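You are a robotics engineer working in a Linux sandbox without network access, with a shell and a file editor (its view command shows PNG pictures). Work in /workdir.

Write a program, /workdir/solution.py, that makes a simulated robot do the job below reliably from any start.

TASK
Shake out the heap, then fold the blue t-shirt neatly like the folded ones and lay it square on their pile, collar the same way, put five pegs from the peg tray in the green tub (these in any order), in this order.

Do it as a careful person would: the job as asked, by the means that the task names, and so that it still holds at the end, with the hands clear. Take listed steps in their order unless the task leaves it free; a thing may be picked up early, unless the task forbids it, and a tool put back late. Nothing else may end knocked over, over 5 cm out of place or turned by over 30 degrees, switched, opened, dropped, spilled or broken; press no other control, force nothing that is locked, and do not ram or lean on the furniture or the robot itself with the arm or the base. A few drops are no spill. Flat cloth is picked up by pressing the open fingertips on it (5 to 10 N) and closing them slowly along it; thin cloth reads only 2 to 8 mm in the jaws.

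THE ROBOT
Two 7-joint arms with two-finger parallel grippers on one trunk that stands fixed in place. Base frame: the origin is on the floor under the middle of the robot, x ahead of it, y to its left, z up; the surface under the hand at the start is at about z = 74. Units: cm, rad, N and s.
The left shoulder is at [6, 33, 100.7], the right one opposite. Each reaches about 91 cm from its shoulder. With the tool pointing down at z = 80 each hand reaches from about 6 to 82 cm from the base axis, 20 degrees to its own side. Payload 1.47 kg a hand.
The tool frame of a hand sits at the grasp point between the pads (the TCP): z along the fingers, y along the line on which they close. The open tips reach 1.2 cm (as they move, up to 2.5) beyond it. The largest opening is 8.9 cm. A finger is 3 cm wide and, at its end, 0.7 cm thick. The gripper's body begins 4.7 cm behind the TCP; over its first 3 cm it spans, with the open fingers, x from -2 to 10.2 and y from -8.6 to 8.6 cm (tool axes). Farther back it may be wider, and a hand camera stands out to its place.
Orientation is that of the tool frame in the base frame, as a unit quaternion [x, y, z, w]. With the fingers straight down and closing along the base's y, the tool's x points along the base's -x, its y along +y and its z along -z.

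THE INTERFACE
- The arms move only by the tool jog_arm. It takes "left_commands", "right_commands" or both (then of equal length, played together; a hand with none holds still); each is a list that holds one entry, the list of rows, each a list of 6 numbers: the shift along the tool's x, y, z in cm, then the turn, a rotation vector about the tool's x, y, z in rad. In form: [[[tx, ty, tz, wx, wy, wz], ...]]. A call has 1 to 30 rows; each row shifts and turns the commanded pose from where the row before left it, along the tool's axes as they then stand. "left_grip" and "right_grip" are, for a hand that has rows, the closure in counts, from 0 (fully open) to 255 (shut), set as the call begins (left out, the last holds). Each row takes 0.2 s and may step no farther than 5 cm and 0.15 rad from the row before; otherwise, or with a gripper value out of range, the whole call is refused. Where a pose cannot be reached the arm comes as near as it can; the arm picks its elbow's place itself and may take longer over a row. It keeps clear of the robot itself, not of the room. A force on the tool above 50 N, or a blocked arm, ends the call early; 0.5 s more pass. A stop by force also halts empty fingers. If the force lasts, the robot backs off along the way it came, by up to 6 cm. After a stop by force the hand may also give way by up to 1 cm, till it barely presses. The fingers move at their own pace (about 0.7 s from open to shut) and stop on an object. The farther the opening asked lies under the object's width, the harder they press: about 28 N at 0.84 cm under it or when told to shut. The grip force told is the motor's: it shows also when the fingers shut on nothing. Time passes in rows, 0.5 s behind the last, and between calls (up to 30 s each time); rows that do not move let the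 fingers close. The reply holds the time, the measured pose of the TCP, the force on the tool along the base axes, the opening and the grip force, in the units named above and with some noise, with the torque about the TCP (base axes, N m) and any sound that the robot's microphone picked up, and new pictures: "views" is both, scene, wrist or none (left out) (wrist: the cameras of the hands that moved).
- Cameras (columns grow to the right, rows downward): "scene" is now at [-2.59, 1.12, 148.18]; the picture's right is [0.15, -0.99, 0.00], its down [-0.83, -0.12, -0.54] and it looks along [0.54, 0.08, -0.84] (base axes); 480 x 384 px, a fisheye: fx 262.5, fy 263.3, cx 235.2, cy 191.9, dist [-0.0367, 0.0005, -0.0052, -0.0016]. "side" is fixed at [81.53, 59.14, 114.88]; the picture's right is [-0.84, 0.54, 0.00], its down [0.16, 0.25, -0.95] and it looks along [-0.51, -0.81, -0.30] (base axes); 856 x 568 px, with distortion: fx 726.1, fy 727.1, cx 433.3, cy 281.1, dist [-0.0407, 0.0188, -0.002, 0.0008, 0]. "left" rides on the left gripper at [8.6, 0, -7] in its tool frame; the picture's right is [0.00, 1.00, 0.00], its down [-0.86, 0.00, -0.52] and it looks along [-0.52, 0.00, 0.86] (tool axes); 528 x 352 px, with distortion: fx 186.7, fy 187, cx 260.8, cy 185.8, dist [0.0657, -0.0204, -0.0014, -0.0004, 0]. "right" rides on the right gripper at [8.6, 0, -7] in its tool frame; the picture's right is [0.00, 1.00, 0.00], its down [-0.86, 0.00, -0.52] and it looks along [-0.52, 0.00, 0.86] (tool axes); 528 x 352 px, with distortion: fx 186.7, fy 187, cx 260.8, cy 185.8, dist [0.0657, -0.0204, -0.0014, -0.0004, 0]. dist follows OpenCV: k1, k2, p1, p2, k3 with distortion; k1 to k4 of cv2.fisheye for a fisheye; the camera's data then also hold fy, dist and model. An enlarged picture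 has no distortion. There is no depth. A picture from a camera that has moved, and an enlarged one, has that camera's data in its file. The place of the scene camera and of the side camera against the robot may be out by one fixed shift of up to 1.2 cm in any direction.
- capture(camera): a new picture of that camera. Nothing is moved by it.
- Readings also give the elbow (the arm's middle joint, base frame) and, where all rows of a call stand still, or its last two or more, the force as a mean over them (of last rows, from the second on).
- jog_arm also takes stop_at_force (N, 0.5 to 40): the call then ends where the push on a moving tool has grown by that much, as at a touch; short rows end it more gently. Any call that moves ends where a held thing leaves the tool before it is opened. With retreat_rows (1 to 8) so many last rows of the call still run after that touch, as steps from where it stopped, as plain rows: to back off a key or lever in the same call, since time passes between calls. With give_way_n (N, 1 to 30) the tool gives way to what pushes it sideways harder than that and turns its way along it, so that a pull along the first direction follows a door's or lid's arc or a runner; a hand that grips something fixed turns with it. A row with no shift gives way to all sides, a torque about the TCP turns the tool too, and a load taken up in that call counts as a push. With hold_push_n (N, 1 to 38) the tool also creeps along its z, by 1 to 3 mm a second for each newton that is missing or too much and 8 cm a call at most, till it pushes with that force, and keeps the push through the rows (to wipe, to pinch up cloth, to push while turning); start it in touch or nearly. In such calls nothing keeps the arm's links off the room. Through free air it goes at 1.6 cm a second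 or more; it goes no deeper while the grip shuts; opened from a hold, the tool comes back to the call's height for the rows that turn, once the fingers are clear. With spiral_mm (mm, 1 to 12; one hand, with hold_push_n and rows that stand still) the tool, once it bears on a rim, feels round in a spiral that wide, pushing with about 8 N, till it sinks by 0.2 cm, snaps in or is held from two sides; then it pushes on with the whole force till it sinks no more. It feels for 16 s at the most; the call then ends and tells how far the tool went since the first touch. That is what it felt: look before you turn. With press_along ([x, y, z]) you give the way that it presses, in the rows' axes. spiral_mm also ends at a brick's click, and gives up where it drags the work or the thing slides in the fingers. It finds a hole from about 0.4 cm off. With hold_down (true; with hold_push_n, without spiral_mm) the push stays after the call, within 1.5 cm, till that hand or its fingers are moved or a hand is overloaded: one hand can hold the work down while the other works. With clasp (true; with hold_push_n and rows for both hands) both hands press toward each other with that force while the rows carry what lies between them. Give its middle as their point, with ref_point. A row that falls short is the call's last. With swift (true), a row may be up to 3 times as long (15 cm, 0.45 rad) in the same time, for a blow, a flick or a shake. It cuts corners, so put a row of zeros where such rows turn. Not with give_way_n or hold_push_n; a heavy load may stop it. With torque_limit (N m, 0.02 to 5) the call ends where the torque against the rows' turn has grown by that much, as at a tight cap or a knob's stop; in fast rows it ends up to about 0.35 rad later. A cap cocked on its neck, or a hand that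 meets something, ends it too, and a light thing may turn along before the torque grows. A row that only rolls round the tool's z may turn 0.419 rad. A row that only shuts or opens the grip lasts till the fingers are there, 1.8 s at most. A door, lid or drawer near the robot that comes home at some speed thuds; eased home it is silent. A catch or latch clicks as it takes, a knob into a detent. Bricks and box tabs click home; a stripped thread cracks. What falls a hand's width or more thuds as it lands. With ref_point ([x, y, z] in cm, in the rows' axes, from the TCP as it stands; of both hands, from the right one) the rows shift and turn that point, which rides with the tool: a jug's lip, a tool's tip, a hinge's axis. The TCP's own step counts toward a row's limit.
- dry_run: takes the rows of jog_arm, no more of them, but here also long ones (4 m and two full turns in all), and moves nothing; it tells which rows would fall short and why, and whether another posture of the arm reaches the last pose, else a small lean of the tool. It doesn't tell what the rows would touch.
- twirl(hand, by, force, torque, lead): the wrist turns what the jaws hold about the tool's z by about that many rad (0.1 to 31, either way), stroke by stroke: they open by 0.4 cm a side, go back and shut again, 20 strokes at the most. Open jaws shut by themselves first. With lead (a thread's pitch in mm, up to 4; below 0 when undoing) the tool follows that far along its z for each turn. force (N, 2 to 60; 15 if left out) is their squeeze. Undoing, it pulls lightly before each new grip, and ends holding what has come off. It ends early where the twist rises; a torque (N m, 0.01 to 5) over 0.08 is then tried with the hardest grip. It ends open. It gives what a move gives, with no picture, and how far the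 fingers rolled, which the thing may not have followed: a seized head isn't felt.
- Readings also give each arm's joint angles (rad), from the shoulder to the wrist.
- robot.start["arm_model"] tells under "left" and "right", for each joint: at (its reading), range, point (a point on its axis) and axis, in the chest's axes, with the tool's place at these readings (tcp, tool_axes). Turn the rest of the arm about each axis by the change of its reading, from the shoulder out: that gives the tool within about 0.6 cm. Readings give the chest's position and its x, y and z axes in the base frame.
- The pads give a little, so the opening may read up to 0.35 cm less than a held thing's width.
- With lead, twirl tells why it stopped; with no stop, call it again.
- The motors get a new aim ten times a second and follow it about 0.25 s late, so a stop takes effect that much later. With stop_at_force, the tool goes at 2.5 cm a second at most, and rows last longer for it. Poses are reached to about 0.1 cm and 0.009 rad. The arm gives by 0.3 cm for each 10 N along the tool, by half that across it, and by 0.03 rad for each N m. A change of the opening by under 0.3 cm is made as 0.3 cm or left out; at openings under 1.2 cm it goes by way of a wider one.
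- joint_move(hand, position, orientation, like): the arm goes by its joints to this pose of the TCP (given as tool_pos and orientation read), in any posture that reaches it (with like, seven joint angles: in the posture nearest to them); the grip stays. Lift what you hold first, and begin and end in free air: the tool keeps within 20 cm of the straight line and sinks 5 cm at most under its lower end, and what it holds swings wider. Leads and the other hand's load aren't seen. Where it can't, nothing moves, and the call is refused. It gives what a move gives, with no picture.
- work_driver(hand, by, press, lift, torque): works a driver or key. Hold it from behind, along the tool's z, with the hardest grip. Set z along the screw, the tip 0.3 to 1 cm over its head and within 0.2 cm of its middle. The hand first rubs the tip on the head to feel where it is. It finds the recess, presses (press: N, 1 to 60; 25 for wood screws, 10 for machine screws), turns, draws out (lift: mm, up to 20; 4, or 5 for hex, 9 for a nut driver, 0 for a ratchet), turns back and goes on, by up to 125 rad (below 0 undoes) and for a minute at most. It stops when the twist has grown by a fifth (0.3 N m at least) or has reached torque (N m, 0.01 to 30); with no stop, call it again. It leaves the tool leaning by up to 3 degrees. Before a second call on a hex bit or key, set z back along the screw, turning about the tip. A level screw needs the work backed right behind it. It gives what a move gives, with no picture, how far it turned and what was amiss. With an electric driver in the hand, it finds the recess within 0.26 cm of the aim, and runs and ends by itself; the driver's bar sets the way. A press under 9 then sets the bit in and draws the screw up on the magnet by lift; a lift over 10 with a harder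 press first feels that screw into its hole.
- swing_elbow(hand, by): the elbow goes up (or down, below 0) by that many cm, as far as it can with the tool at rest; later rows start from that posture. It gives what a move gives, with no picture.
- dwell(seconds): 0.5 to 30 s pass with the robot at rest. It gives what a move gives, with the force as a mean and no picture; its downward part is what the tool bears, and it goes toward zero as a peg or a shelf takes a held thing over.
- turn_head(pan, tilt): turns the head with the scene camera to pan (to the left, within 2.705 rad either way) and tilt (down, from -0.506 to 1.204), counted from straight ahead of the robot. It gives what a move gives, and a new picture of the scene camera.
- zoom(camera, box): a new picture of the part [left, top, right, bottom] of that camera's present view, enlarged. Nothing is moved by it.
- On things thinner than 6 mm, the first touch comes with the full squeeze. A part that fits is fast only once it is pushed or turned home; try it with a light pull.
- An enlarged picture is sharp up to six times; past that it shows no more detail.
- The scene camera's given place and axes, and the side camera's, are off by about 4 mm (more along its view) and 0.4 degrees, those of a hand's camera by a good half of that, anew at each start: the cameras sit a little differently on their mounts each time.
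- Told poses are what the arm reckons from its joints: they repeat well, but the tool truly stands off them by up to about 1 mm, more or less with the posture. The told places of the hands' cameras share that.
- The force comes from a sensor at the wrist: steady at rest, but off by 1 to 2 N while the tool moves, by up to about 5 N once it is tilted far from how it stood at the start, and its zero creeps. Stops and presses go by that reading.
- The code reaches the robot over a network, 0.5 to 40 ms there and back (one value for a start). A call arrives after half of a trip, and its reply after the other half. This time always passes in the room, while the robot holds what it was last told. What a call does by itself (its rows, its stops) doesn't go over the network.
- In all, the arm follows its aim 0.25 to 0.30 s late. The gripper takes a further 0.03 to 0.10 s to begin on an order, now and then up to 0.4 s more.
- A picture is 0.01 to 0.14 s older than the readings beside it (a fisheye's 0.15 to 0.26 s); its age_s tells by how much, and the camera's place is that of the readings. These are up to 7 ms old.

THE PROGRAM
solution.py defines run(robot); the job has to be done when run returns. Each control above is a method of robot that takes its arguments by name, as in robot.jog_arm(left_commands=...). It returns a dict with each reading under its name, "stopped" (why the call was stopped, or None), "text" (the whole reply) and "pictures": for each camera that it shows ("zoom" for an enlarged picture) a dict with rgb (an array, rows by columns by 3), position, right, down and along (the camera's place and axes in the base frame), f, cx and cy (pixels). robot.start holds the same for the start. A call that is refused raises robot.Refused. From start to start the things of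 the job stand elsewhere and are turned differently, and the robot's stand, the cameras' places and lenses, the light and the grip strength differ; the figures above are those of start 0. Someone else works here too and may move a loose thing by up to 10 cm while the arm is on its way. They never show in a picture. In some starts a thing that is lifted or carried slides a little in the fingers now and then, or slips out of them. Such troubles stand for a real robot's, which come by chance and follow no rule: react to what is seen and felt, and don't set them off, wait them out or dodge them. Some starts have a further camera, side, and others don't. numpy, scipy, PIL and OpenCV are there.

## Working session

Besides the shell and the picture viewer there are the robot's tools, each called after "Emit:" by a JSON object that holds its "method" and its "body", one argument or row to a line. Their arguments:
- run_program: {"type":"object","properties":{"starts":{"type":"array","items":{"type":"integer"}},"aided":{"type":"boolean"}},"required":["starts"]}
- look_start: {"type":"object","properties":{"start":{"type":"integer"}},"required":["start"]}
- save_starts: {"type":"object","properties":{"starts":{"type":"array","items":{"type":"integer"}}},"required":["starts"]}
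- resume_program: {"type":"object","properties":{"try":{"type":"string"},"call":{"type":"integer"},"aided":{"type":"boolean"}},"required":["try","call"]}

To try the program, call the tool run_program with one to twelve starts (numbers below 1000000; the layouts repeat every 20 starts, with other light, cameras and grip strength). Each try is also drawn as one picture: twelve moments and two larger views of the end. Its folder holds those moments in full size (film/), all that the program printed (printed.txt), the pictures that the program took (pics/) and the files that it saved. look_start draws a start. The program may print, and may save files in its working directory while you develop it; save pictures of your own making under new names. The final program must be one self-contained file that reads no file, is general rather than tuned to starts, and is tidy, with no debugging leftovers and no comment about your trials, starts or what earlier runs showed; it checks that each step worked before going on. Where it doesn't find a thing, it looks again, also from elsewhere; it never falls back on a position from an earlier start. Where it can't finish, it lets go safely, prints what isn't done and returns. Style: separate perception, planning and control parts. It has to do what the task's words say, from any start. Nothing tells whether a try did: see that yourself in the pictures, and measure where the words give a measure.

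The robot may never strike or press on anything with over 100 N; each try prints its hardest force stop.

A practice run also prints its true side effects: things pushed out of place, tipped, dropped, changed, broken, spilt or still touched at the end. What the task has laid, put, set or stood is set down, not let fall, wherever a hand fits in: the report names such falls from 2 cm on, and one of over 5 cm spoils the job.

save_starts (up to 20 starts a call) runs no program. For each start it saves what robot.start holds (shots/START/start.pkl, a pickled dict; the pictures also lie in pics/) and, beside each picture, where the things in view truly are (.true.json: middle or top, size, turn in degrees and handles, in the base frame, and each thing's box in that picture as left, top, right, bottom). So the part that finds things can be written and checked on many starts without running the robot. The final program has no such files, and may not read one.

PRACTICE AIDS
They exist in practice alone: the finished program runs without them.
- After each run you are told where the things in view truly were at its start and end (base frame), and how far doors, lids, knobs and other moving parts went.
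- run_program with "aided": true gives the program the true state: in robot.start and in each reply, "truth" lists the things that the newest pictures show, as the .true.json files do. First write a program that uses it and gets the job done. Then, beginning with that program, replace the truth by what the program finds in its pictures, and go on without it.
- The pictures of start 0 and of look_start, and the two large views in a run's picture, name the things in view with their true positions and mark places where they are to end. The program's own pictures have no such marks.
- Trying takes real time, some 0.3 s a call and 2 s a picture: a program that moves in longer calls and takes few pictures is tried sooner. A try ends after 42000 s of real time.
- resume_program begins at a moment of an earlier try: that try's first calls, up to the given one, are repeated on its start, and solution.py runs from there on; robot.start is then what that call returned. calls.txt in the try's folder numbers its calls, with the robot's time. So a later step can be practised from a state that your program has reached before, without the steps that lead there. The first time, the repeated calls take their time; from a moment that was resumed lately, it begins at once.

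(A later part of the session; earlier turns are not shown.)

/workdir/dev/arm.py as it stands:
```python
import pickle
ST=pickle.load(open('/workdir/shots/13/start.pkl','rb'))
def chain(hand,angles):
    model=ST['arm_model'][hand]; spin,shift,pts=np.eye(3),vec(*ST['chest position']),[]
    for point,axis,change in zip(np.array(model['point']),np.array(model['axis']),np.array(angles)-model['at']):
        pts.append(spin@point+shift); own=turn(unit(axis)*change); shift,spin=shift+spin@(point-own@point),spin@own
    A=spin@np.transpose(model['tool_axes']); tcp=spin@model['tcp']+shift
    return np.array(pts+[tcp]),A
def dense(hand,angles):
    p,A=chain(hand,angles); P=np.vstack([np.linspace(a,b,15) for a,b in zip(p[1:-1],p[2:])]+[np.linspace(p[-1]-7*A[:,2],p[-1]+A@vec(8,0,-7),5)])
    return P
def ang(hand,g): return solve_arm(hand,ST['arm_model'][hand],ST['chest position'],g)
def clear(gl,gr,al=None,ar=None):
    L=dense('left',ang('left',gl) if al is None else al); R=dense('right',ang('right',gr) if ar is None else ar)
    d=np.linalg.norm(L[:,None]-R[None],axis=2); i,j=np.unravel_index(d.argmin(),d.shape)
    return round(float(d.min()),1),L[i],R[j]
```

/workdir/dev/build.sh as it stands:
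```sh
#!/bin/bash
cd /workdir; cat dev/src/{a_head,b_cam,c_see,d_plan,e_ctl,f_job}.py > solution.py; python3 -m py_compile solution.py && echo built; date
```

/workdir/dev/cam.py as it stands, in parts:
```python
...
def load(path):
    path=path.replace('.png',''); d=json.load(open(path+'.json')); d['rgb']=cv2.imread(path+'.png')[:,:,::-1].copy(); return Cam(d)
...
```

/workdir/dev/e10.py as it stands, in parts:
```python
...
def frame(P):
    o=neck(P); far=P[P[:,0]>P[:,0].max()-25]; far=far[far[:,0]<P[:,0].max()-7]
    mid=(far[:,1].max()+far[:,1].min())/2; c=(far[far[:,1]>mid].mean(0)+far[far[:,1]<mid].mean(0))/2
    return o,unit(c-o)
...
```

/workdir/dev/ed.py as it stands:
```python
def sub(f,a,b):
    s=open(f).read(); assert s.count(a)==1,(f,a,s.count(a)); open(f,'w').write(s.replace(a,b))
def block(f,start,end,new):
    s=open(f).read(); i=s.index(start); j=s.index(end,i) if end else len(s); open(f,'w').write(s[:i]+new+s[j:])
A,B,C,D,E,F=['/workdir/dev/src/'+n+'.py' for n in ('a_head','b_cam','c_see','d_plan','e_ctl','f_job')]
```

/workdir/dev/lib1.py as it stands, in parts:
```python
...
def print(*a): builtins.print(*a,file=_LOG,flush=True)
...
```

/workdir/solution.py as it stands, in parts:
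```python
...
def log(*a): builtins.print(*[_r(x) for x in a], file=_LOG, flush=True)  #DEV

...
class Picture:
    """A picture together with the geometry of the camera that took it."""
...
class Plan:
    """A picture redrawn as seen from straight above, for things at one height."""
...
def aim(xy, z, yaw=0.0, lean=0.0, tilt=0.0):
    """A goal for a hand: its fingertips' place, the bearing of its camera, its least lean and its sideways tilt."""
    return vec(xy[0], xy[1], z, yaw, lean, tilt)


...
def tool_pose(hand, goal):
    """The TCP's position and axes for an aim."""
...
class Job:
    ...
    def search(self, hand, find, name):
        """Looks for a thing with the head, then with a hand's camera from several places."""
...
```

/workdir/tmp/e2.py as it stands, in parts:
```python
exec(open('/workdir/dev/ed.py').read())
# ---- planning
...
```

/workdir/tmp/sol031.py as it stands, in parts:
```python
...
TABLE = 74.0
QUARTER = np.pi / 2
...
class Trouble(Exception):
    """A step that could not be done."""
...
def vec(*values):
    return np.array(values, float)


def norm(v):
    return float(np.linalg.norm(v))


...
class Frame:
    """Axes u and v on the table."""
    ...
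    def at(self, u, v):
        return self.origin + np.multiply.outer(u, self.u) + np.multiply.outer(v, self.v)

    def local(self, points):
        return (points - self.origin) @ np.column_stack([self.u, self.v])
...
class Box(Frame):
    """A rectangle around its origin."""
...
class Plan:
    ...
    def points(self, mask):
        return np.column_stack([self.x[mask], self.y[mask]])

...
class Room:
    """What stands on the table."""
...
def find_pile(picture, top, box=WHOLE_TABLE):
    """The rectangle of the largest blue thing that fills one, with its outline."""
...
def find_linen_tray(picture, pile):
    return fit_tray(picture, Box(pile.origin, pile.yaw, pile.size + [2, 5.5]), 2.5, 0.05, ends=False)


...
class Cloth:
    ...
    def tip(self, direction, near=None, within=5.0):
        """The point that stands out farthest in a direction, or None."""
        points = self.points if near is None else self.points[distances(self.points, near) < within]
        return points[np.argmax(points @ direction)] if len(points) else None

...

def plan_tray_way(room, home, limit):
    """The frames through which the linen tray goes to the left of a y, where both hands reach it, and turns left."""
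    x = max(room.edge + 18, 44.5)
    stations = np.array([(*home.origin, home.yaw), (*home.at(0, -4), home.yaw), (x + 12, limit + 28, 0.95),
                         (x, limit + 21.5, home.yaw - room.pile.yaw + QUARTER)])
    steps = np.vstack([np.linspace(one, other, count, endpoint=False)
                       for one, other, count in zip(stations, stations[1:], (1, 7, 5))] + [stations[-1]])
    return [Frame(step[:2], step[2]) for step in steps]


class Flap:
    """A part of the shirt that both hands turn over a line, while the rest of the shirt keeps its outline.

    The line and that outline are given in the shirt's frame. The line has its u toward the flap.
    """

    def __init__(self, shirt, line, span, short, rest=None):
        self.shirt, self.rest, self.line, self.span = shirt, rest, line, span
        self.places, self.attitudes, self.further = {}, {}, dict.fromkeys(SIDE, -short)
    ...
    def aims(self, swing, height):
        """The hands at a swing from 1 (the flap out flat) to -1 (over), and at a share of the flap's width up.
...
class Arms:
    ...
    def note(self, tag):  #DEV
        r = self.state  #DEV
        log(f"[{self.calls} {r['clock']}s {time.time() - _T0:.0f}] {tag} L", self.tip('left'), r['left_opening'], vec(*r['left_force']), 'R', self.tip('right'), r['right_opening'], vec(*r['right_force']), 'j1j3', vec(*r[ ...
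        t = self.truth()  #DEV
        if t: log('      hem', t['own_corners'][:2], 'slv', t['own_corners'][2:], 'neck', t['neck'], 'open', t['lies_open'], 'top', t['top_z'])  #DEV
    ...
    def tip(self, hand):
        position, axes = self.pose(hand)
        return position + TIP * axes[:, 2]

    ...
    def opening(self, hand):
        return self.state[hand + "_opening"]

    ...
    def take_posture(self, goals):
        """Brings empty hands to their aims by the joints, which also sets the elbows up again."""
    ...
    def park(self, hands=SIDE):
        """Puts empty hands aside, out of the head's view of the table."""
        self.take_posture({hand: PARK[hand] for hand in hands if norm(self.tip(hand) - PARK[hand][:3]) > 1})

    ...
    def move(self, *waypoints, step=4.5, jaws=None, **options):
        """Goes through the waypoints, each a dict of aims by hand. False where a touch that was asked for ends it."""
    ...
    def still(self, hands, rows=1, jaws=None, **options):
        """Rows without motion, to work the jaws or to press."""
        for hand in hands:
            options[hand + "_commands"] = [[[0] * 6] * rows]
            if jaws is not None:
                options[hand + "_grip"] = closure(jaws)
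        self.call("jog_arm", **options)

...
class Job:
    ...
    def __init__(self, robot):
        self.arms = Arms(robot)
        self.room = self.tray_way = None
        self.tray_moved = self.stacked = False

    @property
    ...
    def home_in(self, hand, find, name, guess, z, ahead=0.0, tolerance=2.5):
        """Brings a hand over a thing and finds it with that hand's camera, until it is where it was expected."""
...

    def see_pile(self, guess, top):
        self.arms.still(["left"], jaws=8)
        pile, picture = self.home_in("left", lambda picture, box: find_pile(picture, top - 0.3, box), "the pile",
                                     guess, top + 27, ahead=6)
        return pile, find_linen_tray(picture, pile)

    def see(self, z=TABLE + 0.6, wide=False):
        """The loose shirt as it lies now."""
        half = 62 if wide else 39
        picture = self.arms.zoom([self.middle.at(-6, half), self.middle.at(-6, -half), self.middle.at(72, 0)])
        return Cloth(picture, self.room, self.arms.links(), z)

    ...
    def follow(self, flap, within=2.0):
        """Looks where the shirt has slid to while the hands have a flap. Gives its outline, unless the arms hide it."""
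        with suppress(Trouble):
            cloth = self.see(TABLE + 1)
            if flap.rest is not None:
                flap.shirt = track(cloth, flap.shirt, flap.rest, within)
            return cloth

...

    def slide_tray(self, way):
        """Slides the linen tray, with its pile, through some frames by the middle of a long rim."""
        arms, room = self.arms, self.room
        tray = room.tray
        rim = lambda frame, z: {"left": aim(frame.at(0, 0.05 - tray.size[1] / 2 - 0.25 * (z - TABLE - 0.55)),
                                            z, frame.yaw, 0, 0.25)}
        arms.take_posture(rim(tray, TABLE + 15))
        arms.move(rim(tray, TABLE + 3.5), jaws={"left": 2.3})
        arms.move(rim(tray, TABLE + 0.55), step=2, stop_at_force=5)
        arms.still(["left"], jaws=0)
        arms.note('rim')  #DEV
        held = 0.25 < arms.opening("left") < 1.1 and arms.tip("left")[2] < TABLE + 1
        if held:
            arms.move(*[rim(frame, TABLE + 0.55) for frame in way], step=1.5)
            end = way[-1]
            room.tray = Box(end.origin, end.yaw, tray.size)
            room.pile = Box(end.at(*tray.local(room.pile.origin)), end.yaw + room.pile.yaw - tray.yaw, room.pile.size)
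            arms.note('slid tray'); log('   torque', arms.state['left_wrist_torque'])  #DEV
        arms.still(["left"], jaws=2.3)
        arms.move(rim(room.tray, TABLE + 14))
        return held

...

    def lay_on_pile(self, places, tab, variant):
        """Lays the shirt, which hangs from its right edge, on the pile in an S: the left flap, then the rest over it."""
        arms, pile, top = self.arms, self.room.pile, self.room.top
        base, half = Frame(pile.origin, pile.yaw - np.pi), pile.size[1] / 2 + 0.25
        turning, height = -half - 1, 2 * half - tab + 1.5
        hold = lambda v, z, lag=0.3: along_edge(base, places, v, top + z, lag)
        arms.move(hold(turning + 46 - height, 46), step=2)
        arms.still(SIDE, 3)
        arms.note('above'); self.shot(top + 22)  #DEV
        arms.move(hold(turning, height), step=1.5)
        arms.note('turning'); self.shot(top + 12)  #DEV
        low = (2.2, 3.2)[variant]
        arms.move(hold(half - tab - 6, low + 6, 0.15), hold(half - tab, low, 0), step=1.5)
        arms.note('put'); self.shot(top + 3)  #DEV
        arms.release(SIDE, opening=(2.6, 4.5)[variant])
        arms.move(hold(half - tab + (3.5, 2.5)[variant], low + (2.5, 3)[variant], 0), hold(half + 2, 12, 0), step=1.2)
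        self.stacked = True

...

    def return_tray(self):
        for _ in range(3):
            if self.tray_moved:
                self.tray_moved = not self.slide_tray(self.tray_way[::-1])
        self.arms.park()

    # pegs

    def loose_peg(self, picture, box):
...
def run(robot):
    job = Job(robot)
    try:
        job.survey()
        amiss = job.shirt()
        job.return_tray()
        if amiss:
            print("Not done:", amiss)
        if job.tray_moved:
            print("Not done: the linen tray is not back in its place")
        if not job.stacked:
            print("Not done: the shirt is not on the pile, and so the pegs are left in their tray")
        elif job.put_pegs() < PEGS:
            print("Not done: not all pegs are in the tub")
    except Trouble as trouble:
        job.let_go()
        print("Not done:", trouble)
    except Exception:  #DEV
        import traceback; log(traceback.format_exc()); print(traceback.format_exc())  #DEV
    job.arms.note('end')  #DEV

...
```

```bash
cd /workdir; python3 - <<'E'
from PIL import Image
import glob
ims=[]
for k in range(20):
    f=f'runs/031_start{k}/pics/004_scene.png' if k>=8 else f'shots/{k}/pics/000_scene.png'
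    if k>=8: f=sorted(glob.glob(f'runs/031_start{k}/pics/*_scene.png'))[1]
    im=Image.open(f).crop((20,70,460,310)).resize((352,192)) if k>=8 else Image.open(f).crop((20,20,460,260)).resize((352,192))
    ims.append(im)
W=Image.new('RGB',(352*4,192*5))
for i,im in enumerate(ims): W.paste(im,(352*(i%4),192*(i//4)))
W.save('tmp/a.png')
E
```

```text
(no output)
```

View /workdir/tmp/a.png

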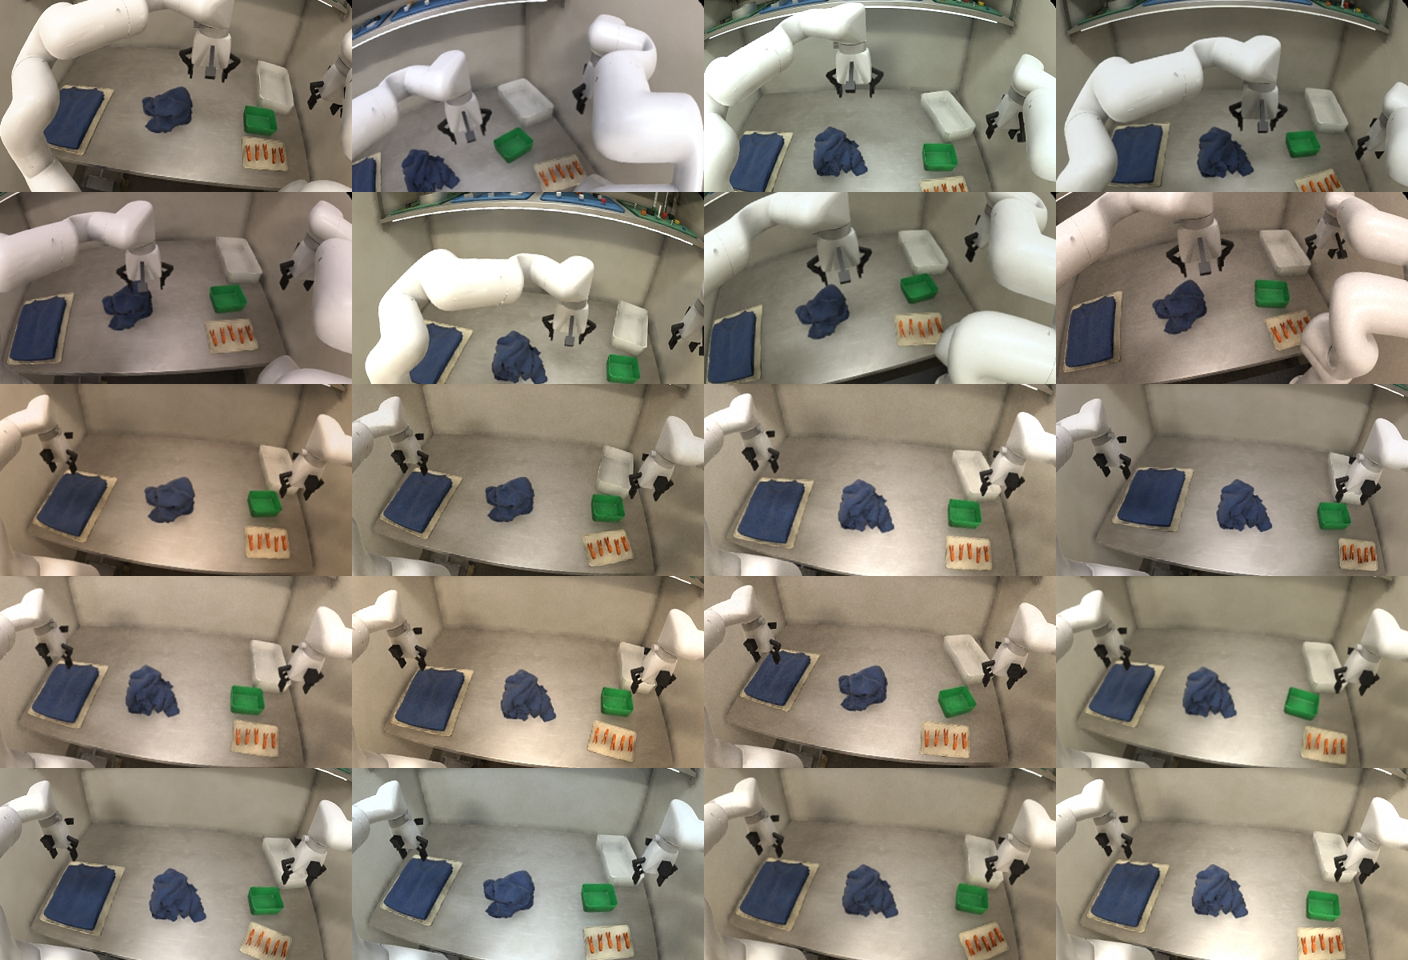

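```bash
cd /workdir; cat > tmp/tq.py <<'E'
import numpy as np
np.set_printoptions(precision=1,suppress=True,linewidth=170)
def R(t): return np.array([[np.cos(t),-np.sin(t)],[np.sin(t),np.cos(t)]])
C4=np.array([(a*19,b*16.5) for a in(-1,1) for b in(-1,1)])
U=np.array([(a,b) for a in np.linspace(-18,18,10) for b in np.linspace(-15.5,15.5,10)])
def tq(P,v,w,r):
    vel=v+w*P[:,::-1]*[-1,1]; f=vel/np.linalg.norm(vel,axis=1,keepdims=True)/len(P); d=P-r
    return (d[:,0]*f[:,1]-d[:,1]*f[:,0]).sum()
def ev(st,r,L,wall):
    out=[];lo=[];hi=[];xm=[]
    for a,b in zip(st,st[1:]):
        a,b=np.array(a,float),np.array(b,float); row=[]
        for t in np.linspace(0,1,5):
            p=a+(b-a)*t; v=R(p[2]).T@(b-a)[:2]; row.append([tq(P,v,b[2]-a[2],np.array(r)) for P in(C4,U)])
            c=p[:2]+np.array([(i*19.5,j*17) for i in(-1,1) for j in(-1,1)])@R(p[2]).T
            lo.append(c[:,1].min()-L); hi.append(c[:,1].max()-wall); xm.append(c[:,0].min())
        print('    corners',np.array(row)[:,0],'uniform',np.array(row)[:,1])
    print('   gap to packet %.1f beyond home rim %.1f xmin %.1f'%(min(lo),max(hi),min(xm)))
if __name__=='__main__':
  print('old'); ev([(50,60,0),(50,56,0),(56.5,48,.95),(44.5,41.5,1.57)],(0,-16.8),20,77)
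  for hx,hy in((44,59),(50,60),(59,63)):
    L=20; m=(62,hy-10,0.85); s=(min(hx-3,48),hy-4.5,0)
    print(hx,hy); ev([(hx,hy,0),s,m],(-14,-16.8),L,hy+17); ev([m,(44.5,L+21.5,1.57)],(0,16.8),L,hy+17)
E
python3 tmp/tq.py
```

```text
old
    corners [0. 0. 0. 0. 0.] uniform [-0. -0. -0. -0. -0.]
    corners [21.8 22.7 23.3 24.  24.8] uniform [ 6.2  8.1  9.8 11.8 13.9]
    corners [28.  27.8 27.4 24.2 21.3] uniform [19.3 18.2 16.6 14.8 12.5]
   gap to packet 1.0 beyond home rim 0.0 xmin 27.5
44 59
    corners [-2.3 -2.3 -2.3 -2.3 -2.3] uniform [-2.3 -2.3 -2.3 -2.3 -2.3]
    corners [ 3.9  2.7  1.  -1.2  3.7] uniform [-12.1 -13.8 -15.  -15.2 -13.6]
   gap to packet 3.1 beyond home rim 0.0 xmin 21.5
    corners [ 3.9  3.  -0.8  8.7 12. ] uniform [-8.9 -8.  -6.6 -4.3 -1.7]
   gap to packet 1.0 beyond home rim -1.1 xmin 27.5
50 60
    corners [-2.3 -2.3 -2.3 -2.3 -2.3] uniform [-2.3 -2.3 -2.3 -2.3 -2.3]
    corners [11.8 13.1 15.6 15.8 14.3] uniform [-8.9 -9.8 -9.4 -8.7 -7.4]
   gap to packet 4.1 beyond home rim 0.0 xmin 27.5
    corners [ 3.4  2.5 -0.2  4.9 10.6] uniform [-9.3 -8.5 -7.2 -5.2 -2.5]
   gap to packet 1.4 beyond home rim -1.1 xmin 27.5
59 63
    corners [10.2 10.2 10.2 10.2 10.2] uniform [10.2 10.2 10.2 10.2 10.2]
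    corners [13.1 14.5 16.4 16.4 15.3] uniform [-8.  -8.1 -8.  -7.4 -6. ]
   gap to packet 7.1 beyond home rim 0.0 xmin 28.5
    corners [ 1.9  1.1 -0.4 -2.5  3.8] uniform [-10.3  -9.7  -8.7  -7.2  -4.9]
   gap to packet 2.0 beyond home rim -1.1 xmin 27.5
```

```bash
cd /workdir; cat > tmp/tq2.py <<'E'
exec(open('tmp/tq.py').read().split("if __name__")[0])
for hx,hy in((44,59),(50,60),(53,64),(59,63),(58,60)):
    L=20; m=(64.5,hy-9.5,0.8); s=(min(hx-3,47),hy-5,0)
    print(hx,hy); ev([(hx,hy,0),s,m],(-14,-16.8),L,hy+17); ev([m,(49.5,L+23,1.35),(44.5,L+21.5,1.57)],(0,16.8),L,hy+17); ev([m,(46,L+21.5,1.57),(44.5,L+21.5,1.57)],(0,16.8),L,hy+17)
E
python3 tmp/tq2.py
```

```text
44 59
    corners [-3.4 -3.4 -3.4 -3.4 -3.4] uniform [-3.4 -3.4 -3.4 -3.4 -3.4]
    corners [  0.2  -1.9  -5.3 -10.5  -7.5] uniform [-12.9 -14.8 -16.1 -16.6 -16. ]
   gap to packet 3.7 beyond home rim 0.0 xmin 21.5
    corners [ 0.9 -0.  -1.5 -2.6  1.2] uniform [-10.1  -9.4  -8.5  -7.3  -5.7]
    corners [15.5 15.5 15.5 15.7 15.9] uniform [-2.3 -1.5 -0.7  0.1  0.9]
   gap to packet 0.3 beyond home rim -0.7 xmin 27.5
    corners [ 4.3  3.7  1.1  8.9 12.3] uniform [-9.1 -8.2 -6.8 -4.5 -1.6]
    corners [-0. -0. -0. -0. -0.] uniform [-0. -0. -0. -0. -0.]
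   gap to packet 1.0 beyond home rim -0.7 xmin 27.5
50 60
    corners [-3.4 -3.4 -3.4 -3.4 -3.4] uniform [-3.4 -3.4 -3.4 -3.4 -3.4]
    corners [ 7.3  7.2  8.6 14.6 10.4] uniform [-10.7 -12.2 -13.2 -12.9 -12.3]
   gap to packet 4.7 beyond home rim 0.0 xmin 27.5
    corners [ 0.5 -0.2 -1.4 -2.8 -1.3] uniform [-10.4  -9.9  -9.1  -8.   -6.5]
    corners [15.5 15.5 15.5 15.7 15.9] uniform [-2.3 -1.5 -0.7  0.1  0.9]
   gap to packet 0.3 beyond home rim -0.7 xmin 27.5
    corners [ 3.8  3.2  1.   4.8 11. ] uniform [-9.4 -8.6 -7.3 -5.3 -2.5]
    corners [-0. -0. -0. -0. -0.] uniform [-0. -0. -0. -0. -0.]
   gap to packet 1.3 beyond home rim -0.7 xmin 27.5
53 64
    corners [3.9 3.9 3.9 3.9 3.9] uniform [3.9 3.9 3.9 3.9 3.9]
    corners [ 7.3  7.2  8.6 14.6 10.4] uniform [-10.7 -12.2 -13.2 -12.9 -12.3]
   gap to packet 8.7 beyond home rim 0.0 xmin 27.5
    corners [-1.4 -1.8 -2.4 -3.2 -3.9] uniform [-11.7 -11.4 -10.8 -10.1  -9. ]
    corners [15.5 15.5 15.5 15.7 15.9] uniform [-2.3 -1.5 -0.7  0.1  0.9]
   gap to packet 0.3 beyond home rim -0.7 xmin 27.5
    corners [ 1.9  1.3 -0.1 -2.4  2.2] uniform [-10.5 -10.   -9.1  -7.7  -5.4]
    corners [-0. -0. -0. -0. -0.] uniform [-0. -0. -0. -0. -0.]
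   gap to packet 2.0 beyond home rim -0.7 xmin 27.5
59 63
    corners [10.1 10.1 10.1 10.1 10.1] uniform [10.1 10.1 10.1 10.1 10.1]
    corners [ 7.3  7.2  8.6 14.6 10.4] uniform [-10.7 -12.2 -13.2 -12.9 -12.3]
   gap to packet 7.7 beyond home rim 0.0 xmin 27.5
    corners [-0.9 -1.3 -2.1 -3.  -3.6] uniform [-11.4 -11.  -10.4  -9.6  -8.5]
    corners [15.5 15.5 15.5 15.7 15.9] uniform [-2.3 -1.5 -0.7  0.1  0.9]
   gap to packet 0.3 beyond home rim -0.7 xmin 27.5
    corners [ 2.4  1.7  0.2 -2.4  4.7] uniform [-10.3  -9.7  -8.7  -7.2  -4.8]
    corners [-0. -0. -0. -0. -0.] uniform [-0. -0. -0. -0. -0.]
   gap to packet 2.0 beyond home rim -0.7 xmin 27.5
58 60
    corners [9.5 9.5 9.5 9.5 9.5] uniform [9.5 9.5 9.5 9.5 9.5]
    corners [ 7.3  7.2  8.6 14.6 10.4] uniform [-10.7 -12.2 -13.2 -12.9 -12.3]
   gap to packet 4.7 beyond home rim 0.0 xmin 27.5
    corners [ 0.5 -0.2 -1.4 -2.8 -1.3] uniform [-10.4  -9.9  -9.1  -8.   -6.5]
    corners [15.5 15.5 15.5 15.7 15.9] uniform [-2.3 -1.5 -0.7  0.1  0.9]
   gap to packet 0.3 beyond home rim -0.7 xmin 27.5
    corners [ 3.8  3.2  1.   4.8 11. ] uniform [-9.4 -8.6 -7.3 -5.3 -2.5]
    corners [-0. -0. -0. -0. -0.] uniform [-0. -0. -0. -0. -0.]
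   gap to packet 1.3 beyond home rim -0.7 xmin 27.5
```

```bash
cd /workdir; bash dev/build.sh; cat > tmp/k2.py <<'E'
import os; os.chdir('/workdir/tmp')
exec(open('/workdir/solution.py').read()); exec(open('/workdir/dev/arm.py').read())
R=np.array(ST['arm_model']['left']['range']); print(R.T.round(2).tolist())
def chk(h,g):
    a=ang(h,g); p,A=chain(h,a); pos,ax=tool_pose(h,g); m=np.minimum(a-R[:,0],R[:,1]-a)
    return round(norm(p[-1]-pos),1), np.round(a,2).tolist(), 'j%d %.2f'%(np.argmin(m)+1,m.min())
if __name__=='__main__':
  for x in (27.7,30,33,36,39):
    for t in (0,-.12,-.25):
        print(x,t,chk('left',aim((x,33),74.55,1.57,0,t)), chk('left',aim((x,33),89,1.57,0,t))[::2])
E
python3 tmp/k2.py
```

```text
built
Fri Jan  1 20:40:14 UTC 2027
[[-3.05, -2.02, -3.05, -0.05, -3.05, -1.66, -3.05], [3.05, 2.06, 3.05, 3.16, 3.05, 3.11, 3.05]]
27.7 0 (0.0, [0.0, -0.43, 0.0, 3.13, 0.0, 0.43, 1.57], 'j4 0.02') (0.0, 'j4 0.25')
27.7 -0.12 (5.6, [0.0, -0.56, 0.0, 3.16, 0.0, 0.33, 1.57], 'j4 0.00') (0.0, 'j4 0.16')
27.7 -0.25 (19.9, [0.0, -2.02, 0.0, 3.16, 0.0, 1.48, 1.57], 'j2 0.00') (0.0, 'j4 0.05')
30 0 (0.0, [0.0, -0.32, 0.0, 3.06, 0.0, 0.4, 1.57], 'j4 0.10') (0.0, 'j4 0.31')
30 -0.12 (0.4, [0.0, -0.39, 0.0, 3.16, 0.0, 0.25, 1.57], 'j4 0.00') (0.0, 'j4 0.21')
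30 -0.25 (8.1, [0.0, -0.5, 0.0, 3.16, 0.0, 0.1, 1.57], 'j4 0.00') (0.0, 'j4 0.09')
33 0 (0.0, [0.0, -0.2, 0.0, 2.96, 0.0, 0.39, 1.57], 'j4 0.20') (0.0, 'j4 0.39')
33 -0.12 (0.0, [0.0, -0.26, 0.0, 3.06, 0.0, 0.22, 1.57], 'j4 0.09') (0.0, 'j4 0.28')
33 -0.25 (0.8, [0.0, -0.28, -0.0, 3.16, 0.0, -0.0, 1.57], 'j4 0.00') (0.0, 'j4 0.16')
36 0 (0.0, [0.0, -0.11, 0.0, 2.85, 0.0, 0.39, 1.57], 'j4 0.30') (0.0, 'j4 0.47')
36 -0.12 (0.0, [0.0, -0.15, 0.0, 2.96, 0.0, 0.21, 1.57], 'j4 0.20') (0.0, 'j4 0.36')
36 -0.25 (0.0, [0.0, -0.17, -0.0, 3.07, 0.0, -0.01, 1.57], 'j4 0.09') (0.0, 'j4 0.24')
39 0 (0.0, [0.0, -0.02, 0.0, 2.75, 0.0, 0.41, 1.57], 'j4 0.41') (0.0, 'j4 0.56')
39 -0.12 (0.0, [0.0, -0.06, 0.0, 2.86, 0.0, 0.22, 1.57], 'j4 0.30') (0.0, 'j4 0.44')
39 -0.25 (0.0, [0.0, -0.08, -0.0, 2.97, 0.0, -0.0, 1.57], 'j4 0.19') (0.0, 'j4 0.32')
```

```bash
cd /workdir; cat > tmp/tq2.py <<'E'
exec(open('tmp/tq.py').read().split("if __name__")[0])
for hx,hy in((44,59),(50,60),(53,64),(59,63),(58,57)):
    L=20; m=(65,hy-9,1.0); s=(min(hx-3,45.5),hy-5,0)
    print(hx,hy); ev([(hx,hy,0),s,m],(-14,-16.8),L,hy+17)
    for u in (0,-4): ev([m,(54.5,L+22,1.57)],(u,16.8),L,hy+17)
E
python3 tmp/tq2.py
```

```text
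44 59
    corners [-3.4 -3.4 -3.4 -3.4 -3.4] uniform [-3.4 -3.4 -3.4 -3.4 -3.4]
    corners [5.6 4.7 4.5 9.2 6.4] uniform [-10.8 -12.9 -14.3 -14.4 -12.4]
   gap to packet 4.4 beyond home rim 0.7 xmin 21.5
    corners [ 7.7  8.1  9.3 13.2 18.1] uniform [-8.  -7.5 -6.7 -5.5 -3.8]
   gap to packet 2.3 beyond home rim -0.4 xmin 37.5
    corners [ 8.1  8.6  9.9 13.8 19.7] uniform [-6.9 -6.  -4.8 -3.2 -1. ]
   gap to packet 2.3 beyond home rim -0.4 xmin 37.5
50 60
    corners [0.8 0.8 0.8 0.8 0.8] uniform [0.8 0.8 0.8 0.8 0.8]
    corners [10.3 10.9 13.7 15.4 13. ] uniform [ -8.7 -10.3 -10.6 -10.   -8.7]
   gap to packet 5.4 beyond home rim 0.7 xmin 26.0
    corners [ 6.4  6.5  6.8  7.9 17.9] uniform [-8.7 -8.2 -7.5 -6.6 -5.4]
   gap to packet 2.5 beyond home rim -0.4 xmin 37.5
    corners [ 6.8  7.   7.5  8.7 19. ] uniform [-7.7 -6.8 -5.7 -4.4 -2.7]
   gap to packet 2.5 beyond home rim -0.4 xmin 37.5
53 64
    corners [6.2 6.2 6.2 6.2 6.2] uniform [6.2 6.2 6.2 6.2 6.2]
    corners [10.3 10.9 13.7 15.4 13. ] uniform [ -8.7 -10.3 -10.6 -10.   -8.7]
   gap to packet 9.4 beyond home rim 0.7 xmin 26.0
    corners [ 2.   1.8  1.2  0.3 -1.3] uniform [-10.6 -10.4  -9.9  -9.3  -8.4]
   gap to packet 2.5 beyond home rim -0.4 xmin 37.5
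    corners [2.2 2.2 2.  1.4 0.2] uniform [-10.2  -9.5  -8.6  -7.5  -6.1]
   gap to packet 2.5 beyond home rim -0.4 xmin 37.5
59 63
    corners [10.9 10.9 10.9 10.9 10.9] uniform [10.9 10.9 10.9 10.9 10.9]
    corners [10.3 10.9 13.7 15.4 13. ] uniform [ -8.7 -10.3 -10.6 -10.   -8.7]
   gap to packet 8.4 beyond home rim 0.7 xmin 26.0
    corners [ 3.   2.8  2.3  1.3 -0.6] uniform [-10.2  -9.9  -9.4  -8.7  -7.8]
   gap to packet 2.5 beyond home rim -0.4 xmin 37.5
    corners [3.3 3.3 3.  2.4 0.9] uniform [-9.7 -8.9 -8.  -6.8 -5.4]
   gap to packet 2.5 beyond home rim -0.4 xmin 37.5
58 57
    corners [10.4 10.4 10.4 10.4 10.4] uniform [10.4 10.4 10.4 10.4 10.4]
    corners [10.3 10.9 13.7 15.4 13. ] uniform [ -8.7 -10.3 -10.6 -10.   -8.7]
   gap to packet 2.4 beyond home rim 0.7 xmin 26.0
    corners [10.7 12.4 15.8 19.  18.6] uniform [-6.5 -5.7 -4.3 -2.6 -0.9]
   gap to packet 1.5 beyond home rim -0.4 xmin 37.5
    corners [11.1 12.9 16.5 20.1 20.3] uniform [-5.1 -3.8 -2.1 -0.   2. ]
   gap to packet 1.5 beyond home rim -0.4 xmin 37.5
```

```bash
cd /workdir; cat > tmp/w12.py <<'E'
import os,glob; os.chdir('/workdir/tmp')
exec(open('/workdir/solution.py').read())
from PIL import Image,ImageDraw
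import re
ims=[]
for k in range(8,20):
    f=sorted(glob.glob(f'/workdir/runs/031_start{k}/pics/*_left.png'))[1]
    d=json.load(open(f[:-4]+'.json')); d['rgb']=np.array(Image.open(f).convert('RGB'))
    t=re.search(r'tray <\[ *([\d.]+) +([\d.]+) *\]',open(f'/workdir/runs/031_start{k}/log.txt').read()); x,y=float(t[1]),float(t[2])
    p=Plan(Picture(d),74,(x-15,x+25,y+5,y+40),0.125).rgb[::-1,::-1]
    im=Image.fromarray(cv2.normalize(np.ascontiguousarray(p),None,0,255,cv2.NORM_MINMAX)); D=ImageDraw.Draw(im)
    for v in (17,22,27,32): D.line([((40-v)*8,0),((40-v)*8,12)],fill='red'); D.text(((40-v)*8+2,2),str(v),fill='red')
    D.text((2,30),str(k),fill='red'); ims.append(im)
W=Image.new('RGB',(284*6,324*2))
for i,im in enumerate(ims): W.paste(im,(284*(i%6),324*(i//6)))
W.save('a.png')
E
python3 tmp/w12.py
```

```text
(no output)
```

View /workdir/tmp/a.png

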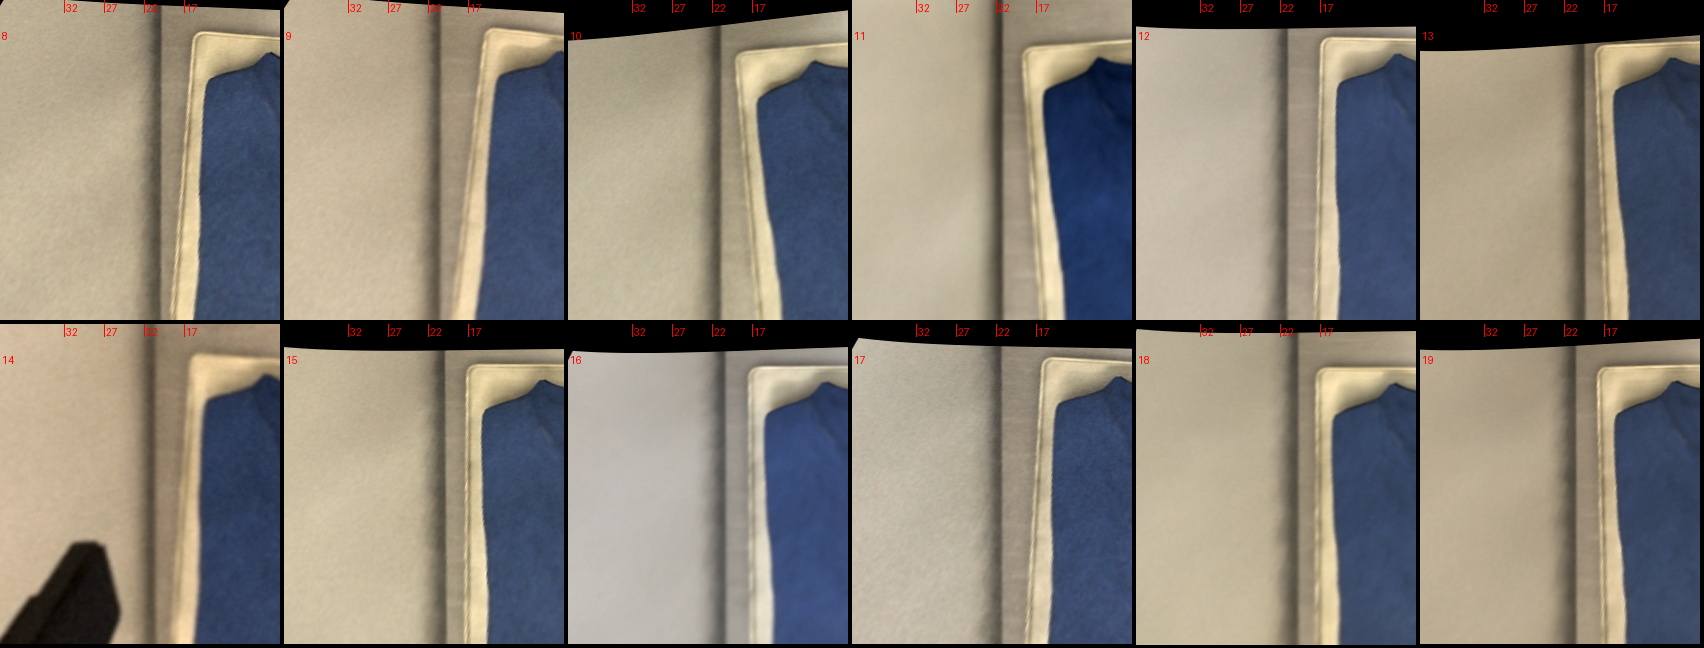

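```bash
cd /workdir; cat > tmp/tq2.py <<'E'
exec(open('tmp/tq.py').read().split("if __name__")[0])
for hx,hy in((44,59),(50,60),(53,64),(58,57)):
    L=20; m=(65.5,hy-8.7,1.0); s=(min(hx-3,45),hy-5,0)
    print(hx,hy); ev([(hx,hy,0),s,m],(-14,-16.8),L,hy+17)
    ev([m,(57.5,0.6*m[1]+0.4*(L+21.5),1.3),(54.5,L+21.5,1.57)],(0,16.8),L,hy+17)
E
python3 tmp/tq2.py
cat > tmp/e.py <<'E'
exec(open('/workdir/dev/ed.py').read())
block(D,'def plan_tray_way','class Flap','''def plan_tray_strokes(room, limit):
    """How the linen tray goes to the left of a y, where both hands reach it, and turns a quarter to the left.

    Each stroke is a grip on a long rim (its u and its side) and the frames that the tray passes. The tray trails
    behind the grip, which can't bear much twist, and its corners keep off the wall.
    """
    home, turned = room.tray, QUARTER + room.tray.yaw - room.pile.yaw
    x, y = home.origin
    slanted, across = Frame((65.5, y - 8.7), 1.0), Frame((54.5, limit + 21.5), turned)
    return [((-14, -1), [home, Frame((min(x - 3, 45), y - 5.3), 0), slanted]),
            ((0, 1), [slanted, Frame((57.5, 0.6 * slanted.origin[1] + 0.4 * across.origin[1]), 1.3), across]),
            ((0, -1), [across, Frame((max(room.edge + 18, 44.5), across.origin[1]), turned)])]


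def between(frames, count=5):
    """Frames at small steps along a way, without the first."""
    ends = [vec(*frame.origin, frame.yaw) for frame in frames]
    return [Frame(step[:2], step[2]) for one, other in zip(ends, ends[1:]) for step in np.linspace(one, other, count + 1)[1:]]


def on_rim(frame, width, grip, z):
    """The left hand's aim at a long rim of the linen tray, tilted away from the pile."""
    u, side = grip
    return {"left": aim(frame.at(u, side * (width / 2 - 0.05 + 0.18 * (z - TABLE - 0.55))), z, frame.yaw, 0, -0.18 * side)}


''')
block(F,'    def slide_tray','    def lay_on_pile','''    def see_tray(self):
        room = self.room
        room.pile, room.tray = self.see_pile(room.pile, room.top + 1.5 * self.stacked)
        log('   pile', room.pile, 'tray', room.tray)  #DEV

    def slide_tray(self, grip, way):
        """Slides the linen tray, with its pile, along a way. Tells whether the fingers kept their hold on its rim."""
        arms, room = self.arms, self.room
        tray = end = room.tray
        rim = lambda frame, z: on_rim(frame, tray.size[1], grip, TABLE + z)
        holds = lambda: 0.25 < arms.opening("left") < 0.8 and arms.tip("left")[2] < TABLE + 1
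        arms.take_posture(rim(tray, 15))
        arms.move(rim(tray, 3.5), jaws={"left": 2.2})
        arms.move(rim(tray, 0.55), step=2, stop_at_force=5)
        arms.still(["left"], jaws=0)
        arms.note('rim')  #DEV
        arrived = holds()
        if arrived:
            arrived = arms.move(*[rim(frame, 0.55) for frame in between([tray] + way)], step=1, stop_at_force=18) and holds()
            hand = Frame(arms.tip("left")[:2], arms.aims["left"][3])
            end = Frame(hand.at(-grip[0], -grip[1] * tray.size[1] / 2), hand.yaw)
            arms.note('slid tray'); log('   torque', arms.state['left_wrist_torque'], arrived, arms.state['stopped'])  #DEV
        room.tray = Box(end.origin, end.yaw, tray.size)
        room.pile = Box(end.at(*tray.local(room.pile.origin)), end.yaw + room.pile.yaw - tray.yaw, room.pile.size)
        arms.still(["left"], jaws=2.2)
        arms.move(rim(end, 5), rim(end, 14))
        return arrived

    def stroke(self, grip, way):
        """Brings the linen tray to the end of a way, with a new look and a new grip where it does not follow."""
        room = self.room
        for _ in range(4):
            passed = np.argmin([norm(frame.origin - room.tray.origin) + 20 * abs(frame.yaw - room.tray.yaw) for frame in way])
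            if self.slide_tray(grip, way[min(passed + 1, len(way) - 1):]):
                return
            self.see_tray()
            if norm(room.tray.origin - way[-1].origin) < 3 and abs(room.tray.yaw - way[-1].yaw) < 0.2:
                return
        raise Trouble("the linen tray did not come along")

    def bring_pile(self, cloth):
        """Brings the pile beside the folded shirt, to where both hands reach it, with its collar to the left."""
        self.see_tray()
        limit = cloth.points[:, 1].max()
        for grip, way in plan_tray_strokes(self.room, limit):
            self.strokes.append((grip, way))
            self.stroke(grip, way)
        self.room.pile = self.see_pile(self.room.pile, self.room.top, limit + 3)[0]
        log('   pile', self.room.pile, 'tray', self.room.tray)  #DEV

''')
block(F,'    def return_tray','    # pegs','''    def return_tray(self):
        while self.strokes:
            grip, way = self.strokes[-1]
            self.stroke(grip, way[::-1])
            self.strokes.pop()
        self.arms.park()

''')
block(F,'    def see_pile','    def see(','''    def see_pile(self, guess, top, right=-np.inf):
        """The pile and its tray, as far as they lie to the left of a y."""
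        self.arms.still(["left"], jaws=8)
        find = lambda picture, box: find_pile(picture, top - 0.3, (*box[:2], max(box[2], right), box[3]))
        pile, picture = self.home_in("left", find, "the pile", guess, top + 27, ahead=6)
        return pile, find_linen_tray(picture, pile)

''')
sub(F,'''        self.room = self.tray_way = None
        self.tray_moved = self.stacked = False
''','''        self.room, self.stacked = None, False
        self.strokes = []  # those by which the linen tray has left its place
''')
s=open(F).read().replace('self.tray_moved','self.strokes').replace('job.tray_moved','job.strokes'); open(F,'w').write(s)
E
python3 tmp/e.py; bash dev/build.sh
cat > tmp/k3.py <<'E'
exec(open('/workdir/tmp/k2.py').read().split("if __name__")[0])
for hx,hy,L,edge in((44,58,19,22),(58,47,7,27),(59,63.5,21,27),(50,54,15,27)):
    room=Room(edge,Box((hx,hy),0.05,(34,27)),78.3,Box((hx,hy),0.05,(36,33.6)),None,None)
    for grip,way in plan_tray_strokes(room,L):
        for z in(0.55,15):
            print(grip,z,[(g[:2].round().tolist(),)+chk('left',g)[::2] for g in [on_rim(f,33.6,grip,74+z)['left'] for f in way]])
E
python3 tmp/k3.py
```

```text
44 59
    corners [-3.4 -3.4 -3.4 -3.4 -3.4] uniform [-3.4 -3.4 -3.4 -3.4 -3.4]
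    corners [5.2 4.1 3.3 7.1 5.5] uniform [-10.8 -13.  -14.5 -14.8 -12.8]
   gap to packet 4.7 beyond home rim 1.0 xmin 21.5
    corners [-0.  -0.9 -2.  -2.5 -0.8] uniform [-9.  -8.5 -7.9 -7.2 -6.3]
    corners [8.3 8.4 8.6 8.8 9.2] uniform [-8.  -7.8 -7.6 -7.4 -7. ]
   gap to packet 2.0 beyond home rim -0.1 xmin 35.9
50 60
    corners [2. 2. 2. 2. 2.] uniform [2. 2. 2. 2. 2.]
    corners [ 9.3  9.6 12.2 15.  12. ] uniform [ -9.1 -10.9 -11.7 -11.1  -9.9]
   gap to packet 5.7 beyond home rim 1.0 xmin 25.5
    corners [-0.1 -0.9 -1.8 -2.6 -2.1] uniform [-9.3 -8.9 -8.3 -7.7 -6.9]
    corners [6.2 6.2 6.2 6.3 6.3] uniform [-8.9 -8.8 -8.6 -8.4 -8.1]
   gap to packet 2.0 beyond home rim -0.1 xmin 35.9
53 64
    corners [6.8 6.8 6.8 6.8 6.8] uniform [6.8 6.8 6.8 6.8 6.8]
    corners [ 9.3  9.6 12.2 15.  12. ] uniform [ -9.1 -10.9 -11.7 -11.1  -9.9]
   gap to packet 9.7 beyond home rim 1.0 xmin 25.5
    corners [-1.1 -1.6 -2.1 -2.7 -3.2] uniform [-10.6 -10.3  -9.8  -9.3  -8.8]
    corners [-0.3 -0.4 -0.5 -0.7 -1. ] uniform [-11.4 -11.3 -11.2 -11.  -10.8]
   gap to packet 2.0 beyond home rim -0.1 xmin 35.9
58 57
    corners [10.7 10.7 10.7 10.7 10.7] uniform [10.7 10.7 10.7 10.7 10.7]
    corners [ 9.3  9.6 12.2 15.  12. ] uniform [ -9.1 -10.9 -11.7 -11.1  -9.9]
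   gap to packet 2.7 beyond home rim 1.0 xmin 25.5
    corners [-0.1 -1.4 -2.2  0.4  4.4] uniform [-8.2 -7.6 -6.9 -6.  -5. ]
    corners [12.8 13.3 13.9 14.6 15.5] uniform [-5.4 -5.  -4.7 -4.4 -3.5]
   gap to packet 1.9 beyond home rim -0.1 xmin 35.9
built
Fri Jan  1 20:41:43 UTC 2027
[[-3.05, -2.02, -3.05, -0.05, -3.05, -1.66, -3.05], [3.05, 2.06, 3.05, 3.16, 3.05, 3.11, 3.05]]
(-14, -1) 0.55 [([31.0, 41.0], 0.0, 'j4 0.16'), ([27.0, 36.0], 0.0, 'j4 0.01'), ([72.0, 28.0], 0.0, 'j4 0.93')]
(-14, -1) 15 [([31.0, 38.0], 0.0, 'j4 0.33'), ([27.0, 33.0], 0.0, 'j4 0.24'), ([74.0, 27.0], 0.0, 'j4 1.11')]
(0, 1) 0.55 [([51.0, 58.0], 0.0, 'j4 1.05'), ([41.0, 50.0], 0.0, 'j4 0.53'), ([38.0, 40.0], 0.0, 'j4 0.24')]
(0, 1) 15 [([49.0, 60.0], 0.0, 'j4 1.10'), ([39.0, 51.0], 0.0, 'j4 0.57'), ([35.0, 40.0], 0.0, 'j4 0.31')]
(0, -1) 0.55 [([71.0, 40.0], 0.0, 'j4 0.93'), ([61.0, 40.0], 0.0, 'j2 1.37')]
(0, -1) 15 [([74.0, 40.0], 0.0, 'j4 1.11'), ([64.0, 40.0], 0.0, 'j4 1.38')]
(-14, -1) 0.55 [([45.0, 30.0], 0.0, 'j4 0.66'), ([31.0, 25.0], 0.0, 'j4 0.25'), ([72.0, 17.0], 0.1, 'j4 0.45')]
(-14, -1) 15 [([45.0, 27.0], 0.0, 'j4 0.81'), ([31.0, 22.0], 0.0, 'j4 0.46'), ([74.0, 16.0], 0.0, 'j4 1.10')]
(0, 1) 0.55 [([51.0, 47.0], 0.0, 'j4 0.84'), ([41.0, 39.0], 0.0, 'j4 0.37'), ([38.0, 28.0], 0.0, 'j4 0.22')]
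(0, 1) 15 [([49.0, 49.0], 0.0, 'j4 0.88'), ([39.0, 40.0], 0.0, 'j4 0.42'), ([35.0, 28.0], 0.0, 'j4 0.29')]
(0, -1) 0.55 [([71.0, 28.0], 0.0, 'j4 0.96'), ([62.0, 28.0], 0.0, 'j2 1.37')]
(0, -1) 15 [([74.0, 28.0], 0.0, 'j4 1.13'), ([64.0, 28.0], 0.0, 'j4 1.37')]
(-14, -1) 0.55 [([46.0, 46.0], 0.0, 'j4 0.70'), ([31.0, 41.0], 0.0, 'j4 0.16'), ([72.0, 34.0], 0.0, 'j4 0.98')]
(-14, -1) 15 [([46.0, 43.0], 0.0, 'j4 0.80'), ([31.0, 39.0], 0.0, 'j4 0.32'), ([74.0, 33.0], 0.0, 'j4 1.10')]
(0, 1) 0.55 [([51.0, 64.0], 0.0, 'j4 1.19'), ([41.0, 54.0], 0.0, 'j4 0.61'), ([38.0, 42.0], 0.0, 'j4 0.26')]
(0, 1) 15 [([49.0, 65.0], 0.0, 'j4 1.25'), ([39.0, 55.0], 0.0, 'j4 0.65'), ([35.0, 42.0], 0.0, 'j4 0.33')]
(0, -1) 0.55 [([71.0, 42.0], 0.0, 'j4 0.90'), ([62.0, 42.0], 0.0, 'j2 1.35')]
(0, -1) 15 [([74.0, 42.0], 0.0, 'j4 1.11'), ([64.0, 42.0], 0.0, 'j4 1.33')]
(-14, -1) 0.55 [([37.0, 37.0], 0.0, 'j4 0.36'), ([31.0, 32.0], 0.0, 'j4 0.17'), ([72.0, 24.0], 0.0, 'j4 0.86')]
(-14, -1) 15 [([37.0, 34.0], 0.0, 'j4 0.51'), ([31.0, 29.0], 0.0, 'j4 0.37'), ([74.0, 23.0], 0.0, 'j4 1.12')]
(0, 1) 0.55 [([51.0, 54.0], 0.0, 'j4 0.97'), ([41.0, 46.0], 0.0, 'j4 0.46'), ([38.0, 36.0], 0.0, 'j4 0.21')]
(0, 1) 15 [([49.0, 56.0], 0.0, 'j4 1.01'), ([39.0, 47.0], 0.0, 'j4 0.50'), ([35.0, 36.0], 0.0, 'j4 0.29')]
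(0, -1) 0.55 [([71.0, 36.0], 0.0, 'j4 0.97'), ([62.0, 36.0], 0.0, 'j2 1.37')]
(0, -1) 15 [([74.0, 36.0], 0.0, 'j4 1.11'), ([64.0, 36.0], 0.0, 'j4 1.37')]
```

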